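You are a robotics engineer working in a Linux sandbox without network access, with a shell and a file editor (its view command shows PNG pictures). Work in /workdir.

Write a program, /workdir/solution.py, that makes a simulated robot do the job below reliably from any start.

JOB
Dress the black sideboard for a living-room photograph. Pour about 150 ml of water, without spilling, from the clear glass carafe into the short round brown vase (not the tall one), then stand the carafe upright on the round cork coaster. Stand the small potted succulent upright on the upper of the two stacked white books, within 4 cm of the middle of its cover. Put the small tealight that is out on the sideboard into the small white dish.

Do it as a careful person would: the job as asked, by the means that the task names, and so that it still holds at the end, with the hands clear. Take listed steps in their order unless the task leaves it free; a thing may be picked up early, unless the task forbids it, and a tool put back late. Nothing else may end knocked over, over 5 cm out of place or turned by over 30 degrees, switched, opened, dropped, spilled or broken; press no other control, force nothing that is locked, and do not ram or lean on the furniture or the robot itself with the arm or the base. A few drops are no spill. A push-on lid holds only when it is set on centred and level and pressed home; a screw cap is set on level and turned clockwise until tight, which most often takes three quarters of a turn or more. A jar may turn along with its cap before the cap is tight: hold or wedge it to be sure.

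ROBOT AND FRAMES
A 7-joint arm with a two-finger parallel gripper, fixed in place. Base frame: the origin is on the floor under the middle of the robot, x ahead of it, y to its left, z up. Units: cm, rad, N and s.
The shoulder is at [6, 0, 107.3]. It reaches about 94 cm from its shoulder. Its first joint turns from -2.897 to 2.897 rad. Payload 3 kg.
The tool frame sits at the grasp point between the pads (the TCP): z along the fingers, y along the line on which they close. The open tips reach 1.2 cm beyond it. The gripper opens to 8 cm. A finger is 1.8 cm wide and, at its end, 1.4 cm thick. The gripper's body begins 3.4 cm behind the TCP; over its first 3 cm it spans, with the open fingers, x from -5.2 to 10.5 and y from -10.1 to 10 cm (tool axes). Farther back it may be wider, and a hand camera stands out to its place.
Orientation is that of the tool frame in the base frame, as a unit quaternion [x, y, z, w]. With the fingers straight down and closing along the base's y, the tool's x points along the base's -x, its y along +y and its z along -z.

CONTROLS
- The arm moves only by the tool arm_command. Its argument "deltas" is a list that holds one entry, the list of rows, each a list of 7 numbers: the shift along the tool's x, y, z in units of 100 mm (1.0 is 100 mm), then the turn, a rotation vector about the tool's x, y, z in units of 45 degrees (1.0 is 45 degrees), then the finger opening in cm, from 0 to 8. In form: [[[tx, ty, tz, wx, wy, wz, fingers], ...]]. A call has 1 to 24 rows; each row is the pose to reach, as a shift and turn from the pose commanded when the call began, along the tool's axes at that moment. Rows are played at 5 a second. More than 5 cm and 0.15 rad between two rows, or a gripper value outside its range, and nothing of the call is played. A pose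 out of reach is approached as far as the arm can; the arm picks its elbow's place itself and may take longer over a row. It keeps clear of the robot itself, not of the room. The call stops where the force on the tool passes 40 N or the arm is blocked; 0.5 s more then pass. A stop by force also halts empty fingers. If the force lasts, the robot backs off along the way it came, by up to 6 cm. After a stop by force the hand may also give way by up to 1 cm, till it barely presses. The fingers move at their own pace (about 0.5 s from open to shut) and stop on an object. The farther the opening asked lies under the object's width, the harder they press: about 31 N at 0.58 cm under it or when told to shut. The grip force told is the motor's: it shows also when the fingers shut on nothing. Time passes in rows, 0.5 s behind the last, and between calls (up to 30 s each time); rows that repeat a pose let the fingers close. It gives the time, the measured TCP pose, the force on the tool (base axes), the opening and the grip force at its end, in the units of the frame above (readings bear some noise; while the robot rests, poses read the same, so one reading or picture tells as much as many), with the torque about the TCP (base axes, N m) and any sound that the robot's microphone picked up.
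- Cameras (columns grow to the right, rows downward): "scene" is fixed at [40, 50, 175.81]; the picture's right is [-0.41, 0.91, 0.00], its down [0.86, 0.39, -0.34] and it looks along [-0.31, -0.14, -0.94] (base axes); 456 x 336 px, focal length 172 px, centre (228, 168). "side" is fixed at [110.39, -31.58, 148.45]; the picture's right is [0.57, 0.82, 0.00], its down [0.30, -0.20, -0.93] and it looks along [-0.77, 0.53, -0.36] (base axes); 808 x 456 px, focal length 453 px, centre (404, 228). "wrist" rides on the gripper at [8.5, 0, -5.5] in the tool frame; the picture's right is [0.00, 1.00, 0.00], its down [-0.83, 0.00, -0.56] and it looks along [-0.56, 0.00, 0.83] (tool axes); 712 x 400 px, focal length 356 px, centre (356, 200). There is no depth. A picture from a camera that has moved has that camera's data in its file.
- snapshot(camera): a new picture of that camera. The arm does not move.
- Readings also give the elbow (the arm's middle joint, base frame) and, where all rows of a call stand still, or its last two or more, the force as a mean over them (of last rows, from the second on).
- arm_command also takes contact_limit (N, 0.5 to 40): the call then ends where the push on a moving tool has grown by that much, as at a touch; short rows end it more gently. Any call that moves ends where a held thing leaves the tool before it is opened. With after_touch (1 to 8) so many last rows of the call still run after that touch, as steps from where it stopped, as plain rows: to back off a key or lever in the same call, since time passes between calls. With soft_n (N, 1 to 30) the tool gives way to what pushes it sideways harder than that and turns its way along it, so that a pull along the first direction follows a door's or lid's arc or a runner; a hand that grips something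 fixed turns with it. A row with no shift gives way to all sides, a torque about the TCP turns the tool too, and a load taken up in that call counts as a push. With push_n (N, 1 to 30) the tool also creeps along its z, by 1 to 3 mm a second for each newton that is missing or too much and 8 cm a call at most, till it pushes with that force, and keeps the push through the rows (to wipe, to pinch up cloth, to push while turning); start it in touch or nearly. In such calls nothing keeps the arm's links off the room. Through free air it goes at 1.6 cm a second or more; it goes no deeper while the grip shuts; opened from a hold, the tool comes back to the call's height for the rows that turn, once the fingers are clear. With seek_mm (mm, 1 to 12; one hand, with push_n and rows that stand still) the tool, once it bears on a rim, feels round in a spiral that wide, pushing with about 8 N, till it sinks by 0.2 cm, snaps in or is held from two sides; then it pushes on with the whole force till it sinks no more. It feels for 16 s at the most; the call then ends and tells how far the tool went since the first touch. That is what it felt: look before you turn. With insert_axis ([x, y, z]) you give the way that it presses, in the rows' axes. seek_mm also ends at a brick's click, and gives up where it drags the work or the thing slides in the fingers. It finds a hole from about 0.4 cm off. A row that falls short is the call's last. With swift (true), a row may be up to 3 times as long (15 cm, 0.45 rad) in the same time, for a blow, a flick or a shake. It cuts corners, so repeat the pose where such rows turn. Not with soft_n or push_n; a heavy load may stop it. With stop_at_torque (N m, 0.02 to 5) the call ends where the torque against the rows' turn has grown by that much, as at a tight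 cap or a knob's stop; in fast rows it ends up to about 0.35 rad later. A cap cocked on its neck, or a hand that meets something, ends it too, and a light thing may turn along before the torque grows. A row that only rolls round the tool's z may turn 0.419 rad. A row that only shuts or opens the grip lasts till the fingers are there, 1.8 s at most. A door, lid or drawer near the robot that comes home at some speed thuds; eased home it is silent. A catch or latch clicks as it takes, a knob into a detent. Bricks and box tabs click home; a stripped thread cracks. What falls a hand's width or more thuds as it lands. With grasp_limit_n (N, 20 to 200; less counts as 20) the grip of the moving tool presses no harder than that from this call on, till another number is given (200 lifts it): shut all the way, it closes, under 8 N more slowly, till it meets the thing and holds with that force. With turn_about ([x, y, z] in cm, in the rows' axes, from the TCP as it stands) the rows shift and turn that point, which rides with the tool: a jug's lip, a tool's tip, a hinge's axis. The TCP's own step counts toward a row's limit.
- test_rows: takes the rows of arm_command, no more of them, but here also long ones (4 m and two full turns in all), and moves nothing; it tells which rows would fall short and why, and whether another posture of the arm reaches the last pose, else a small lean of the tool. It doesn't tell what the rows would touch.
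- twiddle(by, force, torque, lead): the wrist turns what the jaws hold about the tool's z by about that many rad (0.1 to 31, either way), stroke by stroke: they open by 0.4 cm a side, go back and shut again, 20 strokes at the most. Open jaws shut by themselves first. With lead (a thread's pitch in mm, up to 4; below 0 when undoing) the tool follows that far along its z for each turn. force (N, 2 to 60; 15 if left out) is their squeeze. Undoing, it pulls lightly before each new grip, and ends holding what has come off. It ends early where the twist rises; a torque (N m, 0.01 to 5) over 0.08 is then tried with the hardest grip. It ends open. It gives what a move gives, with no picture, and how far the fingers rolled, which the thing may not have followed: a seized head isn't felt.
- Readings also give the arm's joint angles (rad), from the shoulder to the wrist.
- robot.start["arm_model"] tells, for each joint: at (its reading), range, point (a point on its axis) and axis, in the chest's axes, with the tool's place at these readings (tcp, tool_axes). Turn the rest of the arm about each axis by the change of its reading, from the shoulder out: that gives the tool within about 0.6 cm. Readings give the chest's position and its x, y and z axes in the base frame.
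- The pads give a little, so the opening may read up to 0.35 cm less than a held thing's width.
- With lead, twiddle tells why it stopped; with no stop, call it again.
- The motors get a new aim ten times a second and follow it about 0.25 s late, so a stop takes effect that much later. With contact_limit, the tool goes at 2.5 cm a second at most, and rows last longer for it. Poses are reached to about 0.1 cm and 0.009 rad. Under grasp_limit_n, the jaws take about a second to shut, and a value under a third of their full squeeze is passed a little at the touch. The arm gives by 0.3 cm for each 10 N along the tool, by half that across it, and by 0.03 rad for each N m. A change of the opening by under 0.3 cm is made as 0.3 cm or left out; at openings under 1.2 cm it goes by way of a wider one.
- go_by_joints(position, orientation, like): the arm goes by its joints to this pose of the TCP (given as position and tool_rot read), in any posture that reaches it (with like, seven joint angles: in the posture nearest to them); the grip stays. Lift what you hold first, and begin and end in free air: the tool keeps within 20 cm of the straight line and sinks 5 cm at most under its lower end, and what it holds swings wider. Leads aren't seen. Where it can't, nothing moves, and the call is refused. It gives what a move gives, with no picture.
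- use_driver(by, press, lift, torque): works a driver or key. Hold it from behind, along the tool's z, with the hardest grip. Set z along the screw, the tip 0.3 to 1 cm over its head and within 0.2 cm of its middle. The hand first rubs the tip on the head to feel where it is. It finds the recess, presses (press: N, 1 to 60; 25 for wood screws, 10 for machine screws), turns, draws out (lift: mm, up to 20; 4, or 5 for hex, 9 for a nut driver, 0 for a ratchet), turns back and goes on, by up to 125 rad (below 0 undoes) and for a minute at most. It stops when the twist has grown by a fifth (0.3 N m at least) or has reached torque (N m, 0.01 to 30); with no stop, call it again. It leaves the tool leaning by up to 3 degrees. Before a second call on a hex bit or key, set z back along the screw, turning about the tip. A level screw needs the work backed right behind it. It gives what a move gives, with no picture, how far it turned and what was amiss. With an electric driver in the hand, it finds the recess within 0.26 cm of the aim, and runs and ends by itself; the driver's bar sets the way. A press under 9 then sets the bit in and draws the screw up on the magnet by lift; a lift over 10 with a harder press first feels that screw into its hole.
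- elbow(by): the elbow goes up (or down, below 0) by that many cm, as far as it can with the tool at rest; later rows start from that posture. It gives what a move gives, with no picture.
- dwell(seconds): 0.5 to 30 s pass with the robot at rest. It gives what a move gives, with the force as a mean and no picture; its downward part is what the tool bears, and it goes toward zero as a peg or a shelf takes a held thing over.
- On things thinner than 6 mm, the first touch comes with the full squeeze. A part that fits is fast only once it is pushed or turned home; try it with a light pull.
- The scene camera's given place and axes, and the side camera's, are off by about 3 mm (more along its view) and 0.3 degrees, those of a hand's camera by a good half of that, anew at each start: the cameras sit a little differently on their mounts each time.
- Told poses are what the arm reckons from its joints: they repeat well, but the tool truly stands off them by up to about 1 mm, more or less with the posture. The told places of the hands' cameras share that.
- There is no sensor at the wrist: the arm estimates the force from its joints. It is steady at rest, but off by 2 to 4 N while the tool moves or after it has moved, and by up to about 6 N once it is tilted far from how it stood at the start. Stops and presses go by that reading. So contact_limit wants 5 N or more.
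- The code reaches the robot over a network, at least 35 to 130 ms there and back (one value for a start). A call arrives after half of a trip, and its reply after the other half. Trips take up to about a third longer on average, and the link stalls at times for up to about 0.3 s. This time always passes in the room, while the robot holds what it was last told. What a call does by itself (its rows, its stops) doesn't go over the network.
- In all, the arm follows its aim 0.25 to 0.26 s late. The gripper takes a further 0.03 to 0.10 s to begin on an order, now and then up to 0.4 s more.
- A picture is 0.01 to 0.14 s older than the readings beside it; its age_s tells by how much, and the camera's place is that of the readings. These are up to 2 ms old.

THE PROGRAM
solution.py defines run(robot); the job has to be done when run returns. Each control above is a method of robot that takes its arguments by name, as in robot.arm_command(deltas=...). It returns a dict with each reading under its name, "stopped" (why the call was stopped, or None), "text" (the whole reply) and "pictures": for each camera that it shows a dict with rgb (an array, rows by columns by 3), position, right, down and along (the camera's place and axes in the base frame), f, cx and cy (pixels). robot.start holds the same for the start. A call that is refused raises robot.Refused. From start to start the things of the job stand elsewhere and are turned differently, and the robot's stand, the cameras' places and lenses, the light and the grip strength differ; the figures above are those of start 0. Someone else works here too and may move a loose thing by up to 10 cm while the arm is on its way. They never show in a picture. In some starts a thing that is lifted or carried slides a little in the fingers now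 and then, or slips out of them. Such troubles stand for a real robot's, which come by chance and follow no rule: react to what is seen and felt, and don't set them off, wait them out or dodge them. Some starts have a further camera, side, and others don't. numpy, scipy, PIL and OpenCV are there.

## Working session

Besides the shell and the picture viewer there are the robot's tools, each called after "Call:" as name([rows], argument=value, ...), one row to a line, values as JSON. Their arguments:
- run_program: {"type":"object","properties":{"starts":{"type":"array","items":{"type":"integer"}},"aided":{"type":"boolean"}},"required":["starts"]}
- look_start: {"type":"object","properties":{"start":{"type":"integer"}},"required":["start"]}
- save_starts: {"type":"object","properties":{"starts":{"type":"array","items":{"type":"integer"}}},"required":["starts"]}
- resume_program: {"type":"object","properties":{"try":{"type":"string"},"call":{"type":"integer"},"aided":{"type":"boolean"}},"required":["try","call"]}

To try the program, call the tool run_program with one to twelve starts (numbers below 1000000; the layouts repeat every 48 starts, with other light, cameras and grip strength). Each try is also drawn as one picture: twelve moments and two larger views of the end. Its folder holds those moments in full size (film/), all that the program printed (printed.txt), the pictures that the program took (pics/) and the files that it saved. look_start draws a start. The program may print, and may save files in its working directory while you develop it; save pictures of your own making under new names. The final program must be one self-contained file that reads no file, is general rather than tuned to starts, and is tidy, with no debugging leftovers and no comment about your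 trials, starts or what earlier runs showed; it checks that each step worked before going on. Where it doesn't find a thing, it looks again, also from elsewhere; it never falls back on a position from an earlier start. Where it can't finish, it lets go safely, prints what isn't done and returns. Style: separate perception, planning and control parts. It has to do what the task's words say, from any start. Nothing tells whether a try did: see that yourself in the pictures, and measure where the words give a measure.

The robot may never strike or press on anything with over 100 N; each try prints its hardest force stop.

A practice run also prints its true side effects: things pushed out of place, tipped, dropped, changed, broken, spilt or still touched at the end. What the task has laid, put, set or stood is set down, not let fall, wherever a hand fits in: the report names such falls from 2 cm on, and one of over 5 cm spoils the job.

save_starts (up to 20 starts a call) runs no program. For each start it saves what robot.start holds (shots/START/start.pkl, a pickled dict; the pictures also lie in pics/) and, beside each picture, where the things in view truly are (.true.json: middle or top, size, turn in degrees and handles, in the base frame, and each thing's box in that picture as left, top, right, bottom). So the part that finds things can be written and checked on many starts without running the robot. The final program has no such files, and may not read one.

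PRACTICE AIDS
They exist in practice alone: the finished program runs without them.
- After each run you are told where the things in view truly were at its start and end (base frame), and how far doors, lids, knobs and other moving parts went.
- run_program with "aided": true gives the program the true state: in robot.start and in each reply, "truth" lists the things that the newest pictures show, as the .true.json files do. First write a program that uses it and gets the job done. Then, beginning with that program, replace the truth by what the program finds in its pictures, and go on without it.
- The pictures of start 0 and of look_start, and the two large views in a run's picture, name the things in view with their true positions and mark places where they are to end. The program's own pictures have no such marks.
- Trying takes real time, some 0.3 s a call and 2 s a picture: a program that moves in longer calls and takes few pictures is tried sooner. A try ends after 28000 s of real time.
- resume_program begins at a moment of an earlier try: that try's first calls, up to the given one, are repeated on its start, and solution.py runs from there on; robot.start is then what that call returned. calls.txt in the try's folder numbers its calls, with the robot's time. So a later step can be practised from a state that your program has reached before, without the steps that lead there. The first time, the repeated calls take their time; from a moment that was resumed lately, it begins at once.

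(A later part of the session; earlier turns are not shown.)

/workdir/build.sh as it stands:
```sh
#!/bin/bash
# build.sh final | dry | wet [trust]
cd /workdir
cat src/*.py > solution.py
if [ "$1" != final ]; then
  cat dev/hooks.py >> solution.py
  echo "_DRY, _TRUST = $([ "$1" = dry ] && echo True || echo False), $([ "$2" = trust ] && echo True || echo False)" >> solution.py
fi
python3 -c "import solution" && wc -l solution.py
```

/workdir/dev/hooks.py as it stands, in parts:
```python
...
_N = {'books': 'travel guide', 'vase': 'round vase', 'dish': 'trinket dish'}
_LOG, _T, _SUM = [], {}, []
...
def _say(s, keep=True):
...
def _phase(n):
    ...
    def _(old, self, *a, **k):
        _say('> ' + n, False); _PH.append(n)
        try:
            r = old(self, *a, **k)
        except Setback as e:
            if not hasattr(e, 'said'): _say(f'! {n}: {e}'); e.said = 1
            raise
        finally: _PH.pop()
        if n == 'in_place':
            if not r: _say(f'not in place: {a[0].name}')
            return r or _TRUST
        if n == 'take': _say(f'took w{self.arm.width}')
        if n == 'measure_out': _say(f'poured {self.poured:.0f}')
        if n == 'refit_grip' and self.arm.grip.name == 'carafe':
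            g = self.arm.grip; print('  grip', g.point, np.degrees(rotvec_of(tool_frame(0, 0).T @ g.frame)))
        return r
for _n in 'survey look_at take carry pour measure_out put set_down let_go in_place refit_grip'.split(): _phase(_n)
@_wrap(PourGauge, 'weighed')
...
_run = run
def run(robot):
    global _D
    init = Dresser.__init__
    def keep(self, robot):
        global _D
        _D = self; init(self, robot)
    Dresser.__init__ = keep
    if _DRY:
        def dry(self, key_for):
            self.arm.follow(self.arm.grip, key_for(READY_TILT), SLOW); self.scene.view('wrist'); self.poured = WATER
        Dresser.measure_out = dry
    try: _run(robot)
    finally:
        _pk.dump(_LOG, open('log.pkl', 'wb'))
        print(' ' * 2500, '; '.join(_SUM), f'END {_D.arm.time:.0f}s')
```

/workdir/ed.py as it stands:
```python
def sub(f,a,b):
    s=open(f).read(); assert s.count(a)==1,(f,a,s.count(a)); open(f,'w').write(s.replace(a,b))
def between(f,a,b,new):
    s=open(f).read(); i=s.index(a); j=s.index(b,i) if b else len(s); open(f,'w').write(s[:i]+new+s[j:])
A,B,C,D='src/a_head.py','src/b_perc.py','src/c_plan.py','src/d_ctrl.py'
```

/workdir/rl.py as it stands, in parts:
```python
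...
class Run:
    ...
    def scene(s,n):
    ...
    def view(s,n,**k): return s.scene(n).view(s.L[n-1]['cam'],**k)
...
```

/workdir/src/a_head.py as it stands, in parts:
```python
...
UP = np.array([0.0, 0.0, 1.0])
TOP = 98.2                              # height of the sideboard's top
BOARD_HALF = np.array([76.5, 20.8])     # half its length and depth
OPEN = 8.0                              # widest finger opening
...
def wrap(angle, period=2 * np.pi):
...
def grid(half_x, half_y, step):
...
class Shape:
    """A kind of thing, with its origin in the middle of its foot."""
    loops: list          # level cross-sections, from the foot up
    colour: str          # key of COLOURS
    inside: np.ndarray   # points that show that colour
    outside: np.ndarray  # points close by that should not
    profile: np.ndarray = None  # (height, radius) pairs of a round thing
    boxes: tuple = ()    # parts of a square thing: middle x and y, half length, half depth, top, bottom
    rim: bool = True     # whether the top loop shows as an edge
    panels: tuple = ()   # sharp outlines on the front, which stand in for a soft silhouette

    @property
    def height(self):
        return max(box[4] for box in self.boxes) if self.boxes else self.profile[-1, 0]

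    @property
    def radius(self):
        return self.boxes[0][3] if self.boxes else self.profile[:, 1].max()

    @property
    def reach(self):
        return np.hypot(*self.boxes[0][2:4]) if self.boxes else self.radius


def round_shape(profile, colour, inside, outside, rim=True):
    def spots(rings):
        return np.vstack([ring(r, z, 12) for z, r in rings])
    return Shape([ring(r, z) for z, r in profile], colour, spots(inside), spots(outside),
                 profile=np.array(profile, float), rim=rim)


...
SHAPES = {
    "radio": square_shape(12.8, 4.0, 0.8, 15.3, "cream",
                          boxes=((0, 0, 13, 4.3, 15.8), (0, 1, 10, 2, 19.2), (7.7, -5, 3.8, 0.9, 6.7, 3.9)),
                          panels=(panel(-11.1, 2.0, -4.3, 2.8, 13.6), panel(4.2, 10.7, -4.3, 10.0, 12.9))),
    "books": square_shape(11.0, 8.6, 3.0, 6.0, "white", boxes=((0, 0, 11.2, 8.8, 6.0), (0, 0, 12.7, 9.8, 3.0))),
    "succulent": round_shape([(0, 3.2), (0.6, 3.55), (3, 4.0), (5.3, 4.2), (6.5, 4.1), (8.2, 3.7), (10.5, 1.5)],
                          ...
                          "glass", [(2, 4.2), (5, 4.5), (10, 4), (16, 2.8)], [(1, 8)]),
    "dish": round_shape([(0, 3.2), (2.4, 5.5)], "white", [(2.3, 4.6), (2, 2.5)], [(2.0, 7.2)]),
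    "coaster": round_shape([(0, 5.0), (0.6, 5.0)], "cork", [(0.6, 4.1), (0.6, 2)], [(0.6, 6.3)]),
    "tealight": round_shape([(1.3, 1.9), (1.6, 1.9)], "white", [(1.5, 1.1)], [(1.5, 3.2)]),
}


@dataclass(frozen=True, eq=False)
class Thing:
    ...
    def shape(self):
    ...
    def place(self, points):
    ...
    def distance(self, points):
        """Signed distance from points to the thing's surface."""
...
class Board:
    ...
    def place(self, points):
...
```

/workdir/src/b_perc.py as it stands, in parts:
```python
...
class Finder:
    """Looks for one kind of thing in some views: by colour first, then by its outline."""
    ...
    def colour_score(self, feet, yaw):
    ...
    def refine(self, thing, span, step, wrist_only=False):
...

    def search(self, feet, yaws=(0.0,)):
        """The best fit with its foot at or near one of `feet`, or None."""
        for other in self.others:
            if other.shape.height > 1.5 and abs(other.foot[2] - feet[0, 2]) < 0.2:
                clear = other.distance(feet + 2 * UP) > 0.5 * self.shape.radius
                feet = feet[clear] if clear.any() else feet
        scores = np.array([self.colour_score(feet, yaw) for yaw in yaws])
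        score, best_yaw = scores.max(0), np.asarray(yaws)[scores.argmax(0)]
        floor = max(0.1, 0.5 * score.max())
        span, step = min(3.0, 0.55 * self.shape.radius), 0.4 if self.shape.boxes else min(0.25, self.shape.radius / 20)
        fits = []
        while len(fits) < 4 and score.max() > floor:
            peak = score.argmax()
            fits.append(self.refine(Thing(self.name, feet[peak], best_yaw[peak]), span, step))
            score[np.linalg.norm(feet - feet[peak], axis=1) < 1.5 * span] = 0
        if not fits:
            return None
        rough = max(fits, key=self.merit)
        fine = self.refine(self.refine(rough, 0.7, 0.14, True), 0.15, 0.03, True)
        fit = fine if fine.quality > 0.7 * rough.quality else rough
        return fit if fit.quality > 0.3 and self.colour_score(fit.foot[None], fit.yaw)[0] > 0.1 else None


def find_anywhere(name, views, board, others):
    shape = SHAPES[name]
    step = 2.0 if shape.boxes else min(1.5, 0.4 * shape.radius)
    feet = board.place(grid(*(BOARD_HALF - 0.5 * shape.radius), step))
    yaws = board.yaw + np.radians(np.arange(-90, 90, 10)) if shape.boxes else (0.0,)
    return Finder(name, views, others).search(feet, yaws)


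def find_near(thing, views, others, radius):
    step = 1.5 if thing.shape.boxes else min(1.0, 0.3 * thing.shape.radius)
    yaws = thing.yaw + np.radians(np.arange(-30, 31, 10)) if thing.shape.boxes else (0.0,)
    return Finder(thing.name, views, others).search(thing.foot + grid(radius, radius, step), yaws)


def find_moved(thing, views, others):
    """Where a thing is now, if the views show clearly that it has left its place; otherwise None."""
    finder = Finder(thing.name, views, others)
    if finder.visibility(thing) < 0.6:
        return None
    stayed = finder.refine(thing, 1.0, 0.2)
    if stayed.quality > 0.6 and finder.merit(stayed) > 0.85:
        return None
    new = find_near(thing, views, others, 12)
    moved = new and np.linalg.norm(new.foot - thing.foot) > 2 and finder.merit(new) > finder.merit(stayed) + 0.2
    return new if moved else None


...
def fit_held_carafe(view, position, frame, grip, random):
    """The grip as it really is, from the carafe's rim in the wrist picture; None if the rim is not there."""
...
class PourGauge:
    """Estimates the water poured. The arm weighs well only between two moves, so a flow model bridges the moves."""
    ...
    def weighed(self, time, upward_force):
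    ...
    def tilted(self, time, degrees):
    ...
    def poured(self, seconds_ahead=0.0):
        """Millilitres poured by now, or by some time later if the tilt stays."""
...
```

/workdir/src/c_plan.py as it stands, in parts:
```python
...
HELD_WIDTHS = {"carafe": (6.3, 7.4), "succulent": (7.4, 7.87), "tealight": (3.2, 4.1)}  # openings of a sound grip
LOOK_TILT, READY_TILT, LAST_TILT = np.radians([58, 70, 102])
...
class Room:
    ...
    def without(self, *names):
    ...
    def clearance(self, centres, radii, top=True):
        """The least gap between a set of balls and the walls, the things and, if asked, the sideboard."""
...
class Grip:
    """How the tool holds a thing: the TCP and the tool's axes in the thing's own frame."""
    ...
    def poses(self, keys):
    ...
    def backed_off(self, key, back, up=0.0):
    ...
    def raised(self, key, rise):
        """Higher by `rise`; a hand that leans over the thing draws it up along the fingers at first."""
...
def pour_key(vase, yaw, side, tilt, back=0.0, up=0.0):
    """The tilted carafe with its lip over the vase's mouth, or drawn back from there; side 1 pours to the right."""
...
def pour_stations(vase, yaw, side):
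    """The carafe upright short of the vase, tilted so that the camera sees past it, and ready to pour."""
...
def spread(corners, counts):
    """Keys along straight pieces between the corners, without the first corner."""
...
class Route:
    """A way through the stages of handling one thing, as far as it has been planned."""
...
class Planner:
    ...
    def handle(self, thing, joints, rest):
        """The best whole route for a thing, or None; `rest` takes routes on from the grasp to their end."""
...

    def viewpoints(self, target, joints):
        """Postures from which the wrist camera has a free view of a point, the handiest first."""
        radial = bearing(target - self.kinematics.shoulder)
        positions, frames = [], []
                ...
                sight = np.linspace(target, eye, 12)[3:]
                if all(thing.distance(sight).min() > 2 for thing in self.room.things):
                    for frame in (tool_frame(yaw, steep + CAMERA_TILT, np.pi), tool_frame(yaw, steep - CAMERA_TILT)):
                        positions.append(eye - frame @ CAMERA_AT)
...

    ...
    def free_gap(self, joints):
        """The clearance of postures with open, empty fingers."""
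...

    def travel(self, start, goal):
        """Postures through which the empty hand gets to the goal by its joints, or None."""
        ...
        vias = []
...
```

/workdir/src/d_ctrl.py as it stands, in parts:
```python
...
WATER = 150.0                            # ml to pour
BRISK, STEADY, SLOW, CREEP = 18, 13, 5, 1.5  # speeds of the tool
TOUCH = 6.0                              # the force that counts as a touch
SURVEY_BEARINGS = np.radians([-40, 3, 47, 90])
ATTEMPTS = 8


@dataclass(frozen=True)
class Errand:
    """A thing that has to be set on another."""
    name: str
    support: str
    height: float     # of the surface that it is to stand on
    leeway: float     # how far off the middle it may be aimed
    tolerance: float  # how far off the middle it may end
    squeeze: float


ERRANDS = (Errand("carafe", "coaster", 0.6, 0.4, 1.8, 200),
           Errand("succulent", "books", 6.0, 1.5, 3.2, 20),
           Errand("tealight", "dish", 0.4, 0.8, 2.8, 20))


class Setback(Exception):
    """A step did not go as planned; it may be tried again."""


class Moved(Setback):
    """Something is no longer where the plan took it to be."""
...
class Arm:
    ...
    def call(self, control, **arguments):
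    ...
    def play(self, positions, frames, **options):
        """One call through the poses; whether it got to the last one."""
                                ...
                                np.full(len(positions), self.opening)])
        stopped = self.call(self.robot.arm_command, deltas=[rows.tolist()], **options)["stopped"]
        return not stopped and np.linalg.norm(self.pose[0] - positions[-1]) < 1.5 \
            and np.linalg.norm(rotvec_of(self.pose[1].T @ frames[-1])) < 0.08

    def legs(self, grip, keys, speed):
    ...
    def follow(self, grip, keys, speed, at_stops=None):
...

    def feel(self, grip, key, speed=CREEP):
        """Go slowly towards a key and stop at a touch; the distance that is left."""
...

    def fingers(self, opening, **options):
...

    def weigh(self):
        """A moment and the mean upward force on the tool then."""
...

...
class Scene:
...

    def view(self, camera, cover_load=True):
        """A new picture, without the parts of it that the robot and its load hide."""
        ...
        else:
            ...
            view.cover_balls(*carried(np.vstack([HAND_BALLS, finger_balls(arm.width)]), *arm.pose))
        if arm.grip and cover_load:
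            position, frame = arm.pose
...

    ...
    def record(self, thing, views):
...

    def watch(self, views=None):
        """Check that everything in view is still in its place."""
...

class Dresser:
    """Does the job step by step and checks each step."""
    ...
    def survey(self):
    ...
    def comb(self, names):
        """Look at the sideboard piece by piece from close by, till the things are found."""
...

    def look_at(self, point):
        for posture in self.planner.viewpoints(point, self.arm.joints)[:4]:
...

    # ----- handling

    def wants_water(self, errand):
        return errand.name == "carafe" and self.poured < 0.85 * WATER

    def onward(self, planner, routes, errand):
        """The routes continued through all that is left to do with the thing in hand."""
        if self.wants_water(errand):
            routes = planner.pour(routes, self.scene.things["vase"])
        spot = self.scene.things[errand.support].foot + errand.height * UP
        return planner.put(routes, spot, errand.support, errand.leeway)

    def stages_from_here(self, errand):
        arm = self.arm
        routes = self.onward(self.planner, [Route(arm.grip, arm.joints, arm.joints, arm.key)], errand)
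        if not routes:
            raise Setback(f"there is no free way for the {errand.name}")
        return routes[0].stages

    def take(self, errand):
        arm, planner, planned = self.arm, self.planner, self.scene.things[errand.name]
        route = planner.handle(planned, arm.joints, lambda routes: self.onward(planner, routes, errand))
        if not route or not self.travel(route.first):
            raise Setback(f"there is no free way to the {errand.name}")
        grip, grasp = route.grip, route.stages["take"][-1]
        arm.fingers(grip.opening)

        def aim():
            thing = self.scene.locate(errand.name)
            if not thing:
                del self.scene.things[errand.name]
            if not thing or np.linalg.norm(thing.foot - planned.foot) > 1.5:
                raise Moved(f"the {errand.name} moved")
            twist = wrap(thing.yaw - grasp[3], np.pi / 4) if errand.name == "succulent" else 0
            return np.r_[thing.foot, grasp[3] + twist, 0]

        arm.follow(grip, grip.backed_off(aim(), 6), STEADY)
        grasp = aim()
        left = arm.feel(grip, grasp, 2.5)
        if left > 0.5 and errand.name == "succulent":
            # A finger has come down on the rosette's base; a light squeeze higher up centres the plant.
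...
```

View /workdir/v/a.jpg

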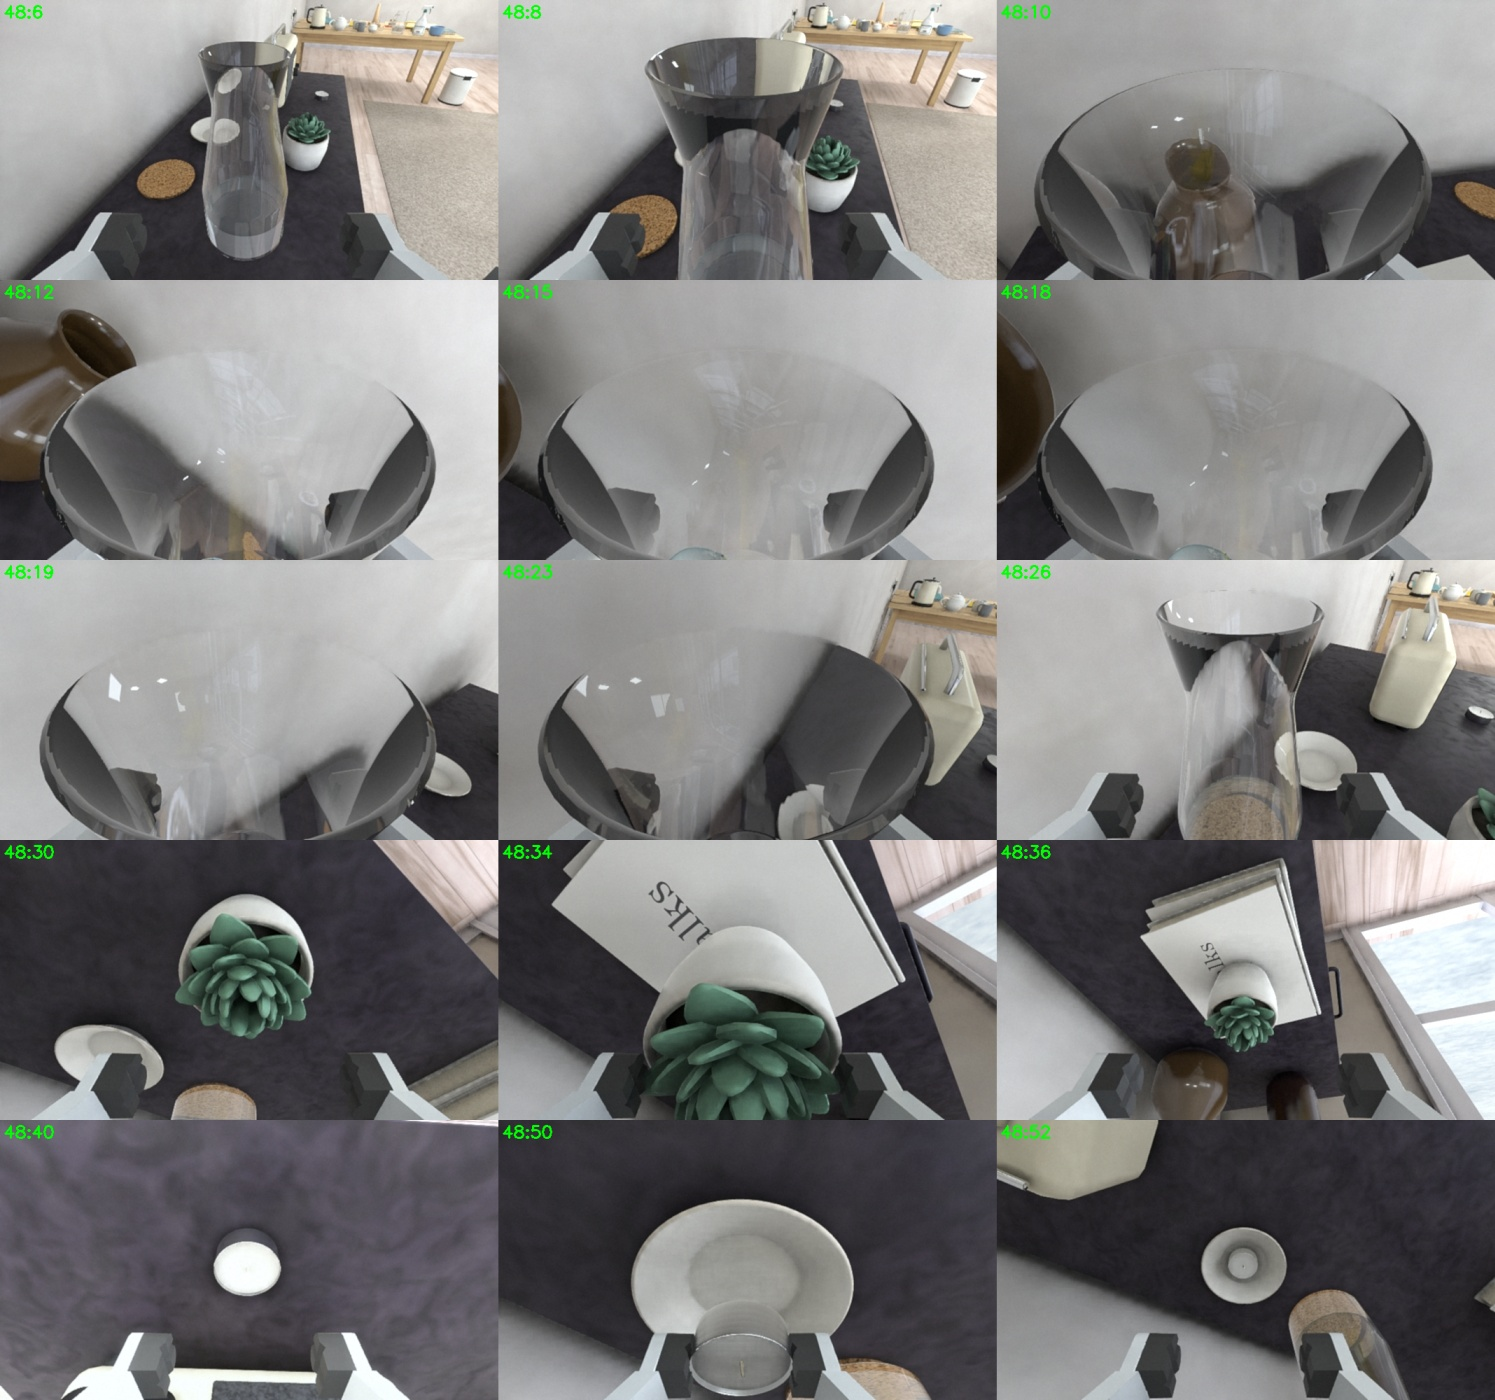

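```bash
cd /workdir && cat > e1.py <<'E'
from ed import *
sub(A,"""    panels: tuple = ()   # sharp outlines on the front, which stand in for a soft silhouette
""","""    panels: tuple = ()   # sharp outlines on the front, which stand in for a soft silhouette
    seat: float = 0.0    # height at which another thing stands on it
""")
sub(A,'''"white", boxes=((0, 0, 11.2, 8.8, 6.0), (0, 0, 12.7, 9.8, 3.0))),''','''"white", seat=6.0,
                          boxes=((0, 0, 11.2, 8.8, 6.0), (0, 0, 12.7, 9.8, 3.0))),''')
sub(A,"def round_shape(profile, colour, inside, outside, rim=True):","def round_shape(profile, colour, inside, outside, **details):")
sub(A,"profile=np.array(profile, float), rim=rim)","profile=np.array(profile, float), **details)")
sub(A,"[(2.0, 7.2)]),","[(2.0, 7.2)], seat=0.8),")
sub(A,"[(0.6, 6.3)]),","[(0.6, 6.3)], seat=0.6),")
sub(A,"""[(1.5, 3.2)]),
}
""","""[(1.5, 3.2)]),
}
GOES_ON = {"carafe": "coaster", "succulent": "books", "tealight": "dish"}
""")
between(B,"    def search(self, feet","def find_anywhere",'''    def polish(self, rough):
        fine = self.refine(self.refine(rough, 0.7, 0.14, True), 0.15, 0.03, True)
        return fine if fine.quality > 0.7 * rough.quality else rough

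    def search(self, feet, yaws=(0.0,), guesses=()):
        """The best fit with its foot at or near one of `feet` or of some guesses, or None."""
        for other in self.others:
            if other.shape.height > 1.5:
                clear = (other.distance(feet + 2 * UP) > 0.5 * self.shape.radius) | (feet[:, 2] != other.foot[2])
                feet = feet[clear] if clear.any() else feet
        scores = np.array([self.colour_score(feet, yaw) for yaw in yaws])
        score, best_yaw = scores.max(0), np.asarray(yaws)[scores.argmax(0)]
        floor = max(0.1, 0.5 * score.max())
        span, step = min(3.0, 0.55 * self.shape.radius), 0.4 if self.shape.boxes else min(0.25, self.shape.radius / 20)
        fits = [self.refine(guess, 1.2, min(step, 0.15)) for guess in guesses]
        while len(fits) < 4 and score.max() > floor:
            peak = score.argmax()
            fits.append(self.refine(Thing(self.name, feet[peak], best_yaw[peak]), span, step))
            score[np.linalg.norm(feet - feet[peak], axis=1) < 1.5 * span] = 0
        if not fits:
            return None
        fit = self.polish(max(fits, key=self.merit))
        coloured = self.colour_score(fit.foot[None], fit.yaw)[0] > 0.1
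        return fit if fit.quality > (0.3 if coloured else 0.45) else None


''')
between(B,"def find_near(","def find_moved",'''def find_near(thing, views, others, radius=12):
    """A thing at or around the place where it is thought to be, on the sideboard or on its support; or None."""
    step = 1.5 if thing.shape.boxes else min(1.0, 0.3 * thing.shape.radius)
    yaws = thing.yaw + np.radians(np.arange(-30, 31, 10)) if thing.shape.boxes else (0.0,)
    feet = np.vstack([thing.foot, thing.foot + grid(radius, radius, step)])
    feet[:, 2] = TOP
    for support in (other for other in others if other.name == GOES_ON.get(thing.name)):
        feet[support.distance(feet + (support.shape.height - 0.1) * UP) < 0, 2] += support.shape.seat
    return Finder(thing.name, views, others).search(feet, yaws, [replace(thing, foot=feet[0])])


''')
sub(B,"new = find_near(thing, views, others, 12)","new = find_near(thing, views, others)")
sub(C,"""    def viewpoints(self, target, joints):
        \"\"\"Postures from which the wrist camera has a free view of a point, the handiest first.\"\"\"""","""    def viewpoints(self, target, joints, name=None):
        \"\"\"Postures from which the wrist camera has a free view of a point or a thing there, the handiest first.\"\"\"""")
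sub(C,"for thing in self.room.things):\n                    for frame","for thing in self.room.without(name).things):\n                    for frame")
sub(C,"""    def viewpoints(self""",'''    def put_anywhere(self, route):
        """Routes that go on to set the thing on a free spot close by."""
        spots = self.room.board.place(grid(*(BOARD_HALF - 8), 4.0))
        spots = spots[self.room.clearance(spots[:, None] + UP, SHAPES[route.grip.name].radius, top=False) > 3]
        for spot in spots[np.argsort(np.linalg.norm(spots - route.key[:3], axis=1))][:40:4]:
            routes = self.put([route], spot, None)
            if routes:
                return routes
        return []

    def viewpoints(self''')

between(D,"@dataclass(frozen=True)\nclass Errand","class Setback",'''@dataclass(frozen=True)
class Errand:
    """A thing that has to be set on its support."""
    name: str
    leeway: float     # how far off the middle it may be aimed
    tolerance: float  # how far off the middle it may end
    squeeze: float    # the hardest grip that it gets

    @property
    def support(self):
        return GOES_ON[self.name]


ERRANDS = (Errand("carafe", 0.4, 1.8, 200), Errand("succulent", 1.5, 3.2, 20), Errand("tealight", 0.8, 3.0, 20))


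''')
sub(D,'''        stopped = self.call(self.robot.arm_command, deltas=[rows.tolist()], **options)["stopped"]
''','''        stopped = self.call(self.robot.arm_command, deltas=[rows.tolist()], **options)["stopped"]
        if stopped and self.grip:
            self.wait(0.5)
''')
between(D,"    def weigh(self)","    @property\n    def key",'''    def wait(self, seconds):
        return self.call(self.robot.dwell, seconds=seconds)

    def weigh(self):
        """A moment and the mean upward force on the tool then."""
        force = self.wait(0.5)["mean force"]
        return self.time - 0.25, force[2]

    def let_go(self):
        """Open the fingers, if they are shut, and draw them straight back."""
        self.grip = None
        if not self.opening:
            self.fingers(np.clip(self.width + 1.2, 4.9, OPEN))
        hand = Grip("hand", *self.pose)
        self.follow(hand, hand.backed_off(np.zeros(5), 3), GENTLE)
        self.follow(hand, hand.backed_off(np.zeros(5), 8), SLOW)

''')
sub(D,"BRISK, STEADY, SLOW, CREEP = 18, 13, 5, 1.5  # speeds of the tool","STEADY, SLOW, GENTLE, CREEP = 13, 7, 2.5, 1  # speeds of the tool")
sub(D,"def feel(self, grip, key, speed=CREEP):","def feel(self, grip, key, speed):")
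sub(D,"def view(self, camera, cover_load=True):","def view(self, camera):")
sub(D,"if arm.grip and cover_load:","if arm.grip:")
between(D,"    def watch(self, views=None)","class Dresser",'''    def watch(self, views=None, but=None):
        """Check that everything in view is still in its place."""
        views, moved = views or self.views(), []
        for thing in self.standing:
            new = thing.name != but and find_moved(thing, views, self.standing)
            self.record(new, views)
            moved += [new.name] if new else []
        if moved:
            raise Moved(f"the {' and the '.join(moved)} moved")

    def locate(self, name, radius=12):
        """Find a thing that the wrist camera is aimed at; if it is not around there, its place is forgotten."""
        views = self.views()
        self.record(find_near(self.things.pop(name), views, self.standing, radius), views)
        self.watch(views, but=name)
        return self.things.get(name)

    def confirm(self, planned):
        """A thing's exact place, provided that it still is where a plan expects it."""
        thing = self.locate(planned.name)
        if not thing or np.linalg.norm(thing.foot - planned.foot) > 1.5:
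            raise Moved(f"the {planned.name} moved")
        return thing

    def in_place(self, errand):
        thing, support = self.things.get(errand.name), self.things.get(errand.support)
        return bool(thing and support) and thing in self.standing \\
            and np.linalg.norm((thing.foot - support.foot)[:2]) < errand.tolerance


''')
between(D,"    def look_at(self","    def travel(self",'''    def look_at(self, point, name=None):
        return any(self.travel(posture) for posture in self.planner.viewpoints(point, self.arm.joints, name)[:4])

    def inspect(self, name, radius=12):
        """Go and see where a thing has come to stand."""
        thing = self.scene.things[name]
        self.look_at(thing.foot + thing.shape.height / 2 * UP, name)
        return self.scene.locate(name, radius)

''')
between(D,"    # ----- handling",None,'''    # ----- handling

    def wants_water(self, errand):
        return errand.name == "carafe" and self.poured < 0.85 * WATER

    def onward(self, planner, routes, errand):
        """The routes continued through all that is left to do with the thing in hand."""
        vase, support = self.scene.things.get("vase"), self.scene.things.get(errand.support)
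        if self.wants_water(errand):
            routes = planner.pour(routes, vase) if vase else []
        if not support:
            return []
        return planner.put(routes, support.foot + support.shape.seat * UP, support.name, errand.leeway)

    @property
    def here(self):
        return Route(self.arm.grip, self.arm.joints, self.arm.joints, self.arm.key)

    def take(self, errand):
        arm, planner, planned = self.arm, self.planner, self.scene.things[errand.name]
        route = planner.handle(planned, arm.joints, lambda routes: self.onward(planner, routes, errand))
        if not route or not self.travel(route.first):
            raise Setback(f"there is no free way to the {errand.name}")
        grip, grasp = route.grip, route.stages["take"][-1]
        arm.fingers(grip.opening)

        def aim():
            thing = self.scene.confirm(planned)
            twist = wrap(thing.yaw - grasp[3], np.pi / 4) if errand.name == "succulent" else 0
            return np.r_[thing.foot, grasp[3] + twist, 0]

        arm.follow(grip, grip.backed_off(aim(), 6), STEADY)
        key = aim()
        if arm.feel(grip, grip.backed_off(key, 3), GENTLE) > 0.5:
            raise Setback(f"the fingers met something short of the {errand.name}")
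        self.scene.confirm(planned)
        self.close_on(grip, key, errand.squeeze)

    def close_on(self, grip, key, squeeze):
        arm = self.arm
        left = arm.feel(grip, key, 0.7 * GENTLE)
        if left > 0.5 and grip.name == "succulent":
            # A finger has come down on the rosette's base; a light squeeze higher up centres the plant.
            arm.follow(grip, grip.backed_off(key, left + 0.2), GENTLE)
            arm.fingers(0, grasp_limit_n=squeeze)
            arm.fingers(grip.opening)
            left = arm.feel(grip, key, CREEP)
        if left > 0.5:
            raise Setback(f"the fingers met something short of the {grip.name}")
        arm.fingers(0, grasp_limit_n=squeeze)
        narrowest, widest = HELD_WIDTHS[grip.name]
        if not narrowest < arm.width < widest:
            raise Setback(f"the grip on the {grip.name} is not sound")
        arm.grip = grip

    def carry(self, way):
        """Rise and swing across, with a look round at each stop; the way's last part, the sinking, is left."""
        self.arm.follow(self.arm.grip, way[:3], SLOW)
        self.arm.follow(self.arm.grip, way[3:-3], STEADY, self.scene.watch)

    def refit_grip(self):
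        """Allow for a carafe that has turned or slid in the fingers."""
        arm = self.arm
        if arm.grip.name == "carafe":
            arm.grip = fit_held_carafe(self.scene.view("wrist"), *arm.pose, arm.grip, self.random) or arm.grip

    def pour(self, way, yaw, side):
        arm, vase = self.arm, self.scene.things["vase"]
        upright, looking, ready = pour_stations(vase, yaw, side)
        self.carry(way)
        arm.follow(arm.grip, np.vstack([way[-3:], spread((upright, looking), (8,))]), STEADY)
        self.refit_grip()
        self.scene.confirm(vase)
        arm.follow(arm.grip, spread((looking, ready), (6,)), SLOW)
        try:
            self.refit_grip()
            self.scene.watch()
            self.measure_out(lambda tilt: pour_key(vase, yaw, side, tilt))
        finally:
            arm.follow(arm.grip, spread((arm.key, ready, looking, upright), (3, 6, 8)), STEADY)

    def measure_out(self, key_for):
        """Tilt step by step, weighing between the steps, till enough has run out; then tilt back."""
        arm, tilt, before = self.arm, READY_TILT, self.poured
        arm.follow(arm.grip, key_for(tilt), SLOW)
        gauge = PourGauge(arm.time, self.random)
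        while tilt < LAST_TILT:
            gauge.weighed(*arm.weigh())
            self.poured = before + gauge.poured(0.9)
            if len(gauge.residuals) >= 2 and before + gauge.poured(1.4) > WATER:
                break
            if len(gauge.residuals) >= 3 and before + gauge.poured(6) < WATER:
                step = np.radians(np.clip((WATER + 30 - before - gauge.poured(1000)) / 28, 0.6, 2.0))
                tilt, last = tilt + step, abs(arm.key[4])
                arm.follow(arm.grip, key_for(tilt), STEADY)
                gauge.tilted(arm.time - 0.3, np.degrees(abs(arm.key[4]) - last))
        arm.play(*arm.grip.poses(np.array([key_for(tilt - back) for back in (0.1, 0.18, 0.22)])))
        arm.wait(1.0)

    def put(self, way, end):
        arm = self.arm
        self.carry(way)
        if np.linalg.norm(way[-1] - way[-4]) > 0.5:
            arm.follow(arm.grip, way[-3:], SLOW, self.scene.watch)
        self.refit_grip()
        if arm.feel(arm.grip, arm.grip.raised(end, 1.5), GENTLE) < 0.5:
            arm.feel(arm.grip, arm.grip.raised(end, -1.2), CREEP)
        self.release(end[2])

    def release(self, level, radius=12):
        """Let go of what is or was in the fingers, and go and see where it stands."""
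        name, key = self.arm.grip.name, self.arm.key
        self.scene.things[name] = Thing(name, np.r_[key[:2], level], key[3])
        self.arm.let_go()
        self.inspect(name, radius)

    def advance(self, errand):
        """Do the step that comes next."""
        if self.arm.grip:
            routes = self.onward(self.planner, [self.here], errand) or self.planner.put_anywhere(self.here)
            if not routes:
                raise Setback(f"there is no free way for the {errand.name}")
            stages = routes[0].stages
            self.pour(*stages["pour"]) if "pour" in stages else self.put(*stages["put"])
        else:
            needed = [errand.name, errand.support] + ["vase"] * self.wants_water(errand)
            self.comb(needed)
            for name in needed:
                if name not in self.scene.things:
                    raise Setback(f"the {name} was not found")
            if not self.done(errand):
                self.take(errand)

    def recover(self, setback):
        if isinstance(setback, Dropped):
            self.release(TOP, radius=20)
        elif not self.arm.grip and (not self.arm.opening or self.planner.free_gap(self.arm.joints) < 3):
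            self.arm.let_go()

    def done(self, errand):
        return self.scene.in_place(errand) and not self.wants_water(errand)

    def run_errand(self, errand):
        setbacks, pending = 0, None
        while setbacks < PATIENCE and (pending or not self.done(errand)):
            try:
                self.recover(pending) if pending else self.advance(errand)
                pending = None
            except Setback as setback:
                print(f"Setback: {setback}.")
                setbacks, pending = setbacks + 1, setback


def run(robot):
    dresser = Dresser(robot)
    dresser.survey()
    for errand in ERRANDS:
        dresser.run_errand(errand)
        if not dresser.done(errand):
            print(f"Not done: the {errand.name} is not on the {errand.support}.")
''')
sub(D,"ATTEMPTS = 8","PATIENCE = 4")
H='dev/hooks.py'
between(H,"        if n == 'in_place':","        if n == 'take'","""        if n == 'inspect':
            tr = _T.get(_N.get(a[0], a[0]))
            _say(f'saw {a[0][:3]} ' + ('NONE' if not r else f'q{r.quality:.2f}' + (f" e{np.linalg.norm(r.foot[:2] - tr['centre'][:2]):.1f}" if tr else '')))
""")
sub(H,"put set_down let_go in_place refit_grip","put release inspect refit_grip close_on recover")
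sub(H,"    try: _run(robot)\n","""    adv, cnt = Dresser.advance, [0]
    def lim(self, e):
        cnt[0] += 1; assert cnt[0] < 20, 'LOOP'; adv(self, e)
    Dresser.advance = lim
    try: _run(robot)
""")
E
python3 e1.py && ./build.sh dry
```

```text
1616 solution.py
```

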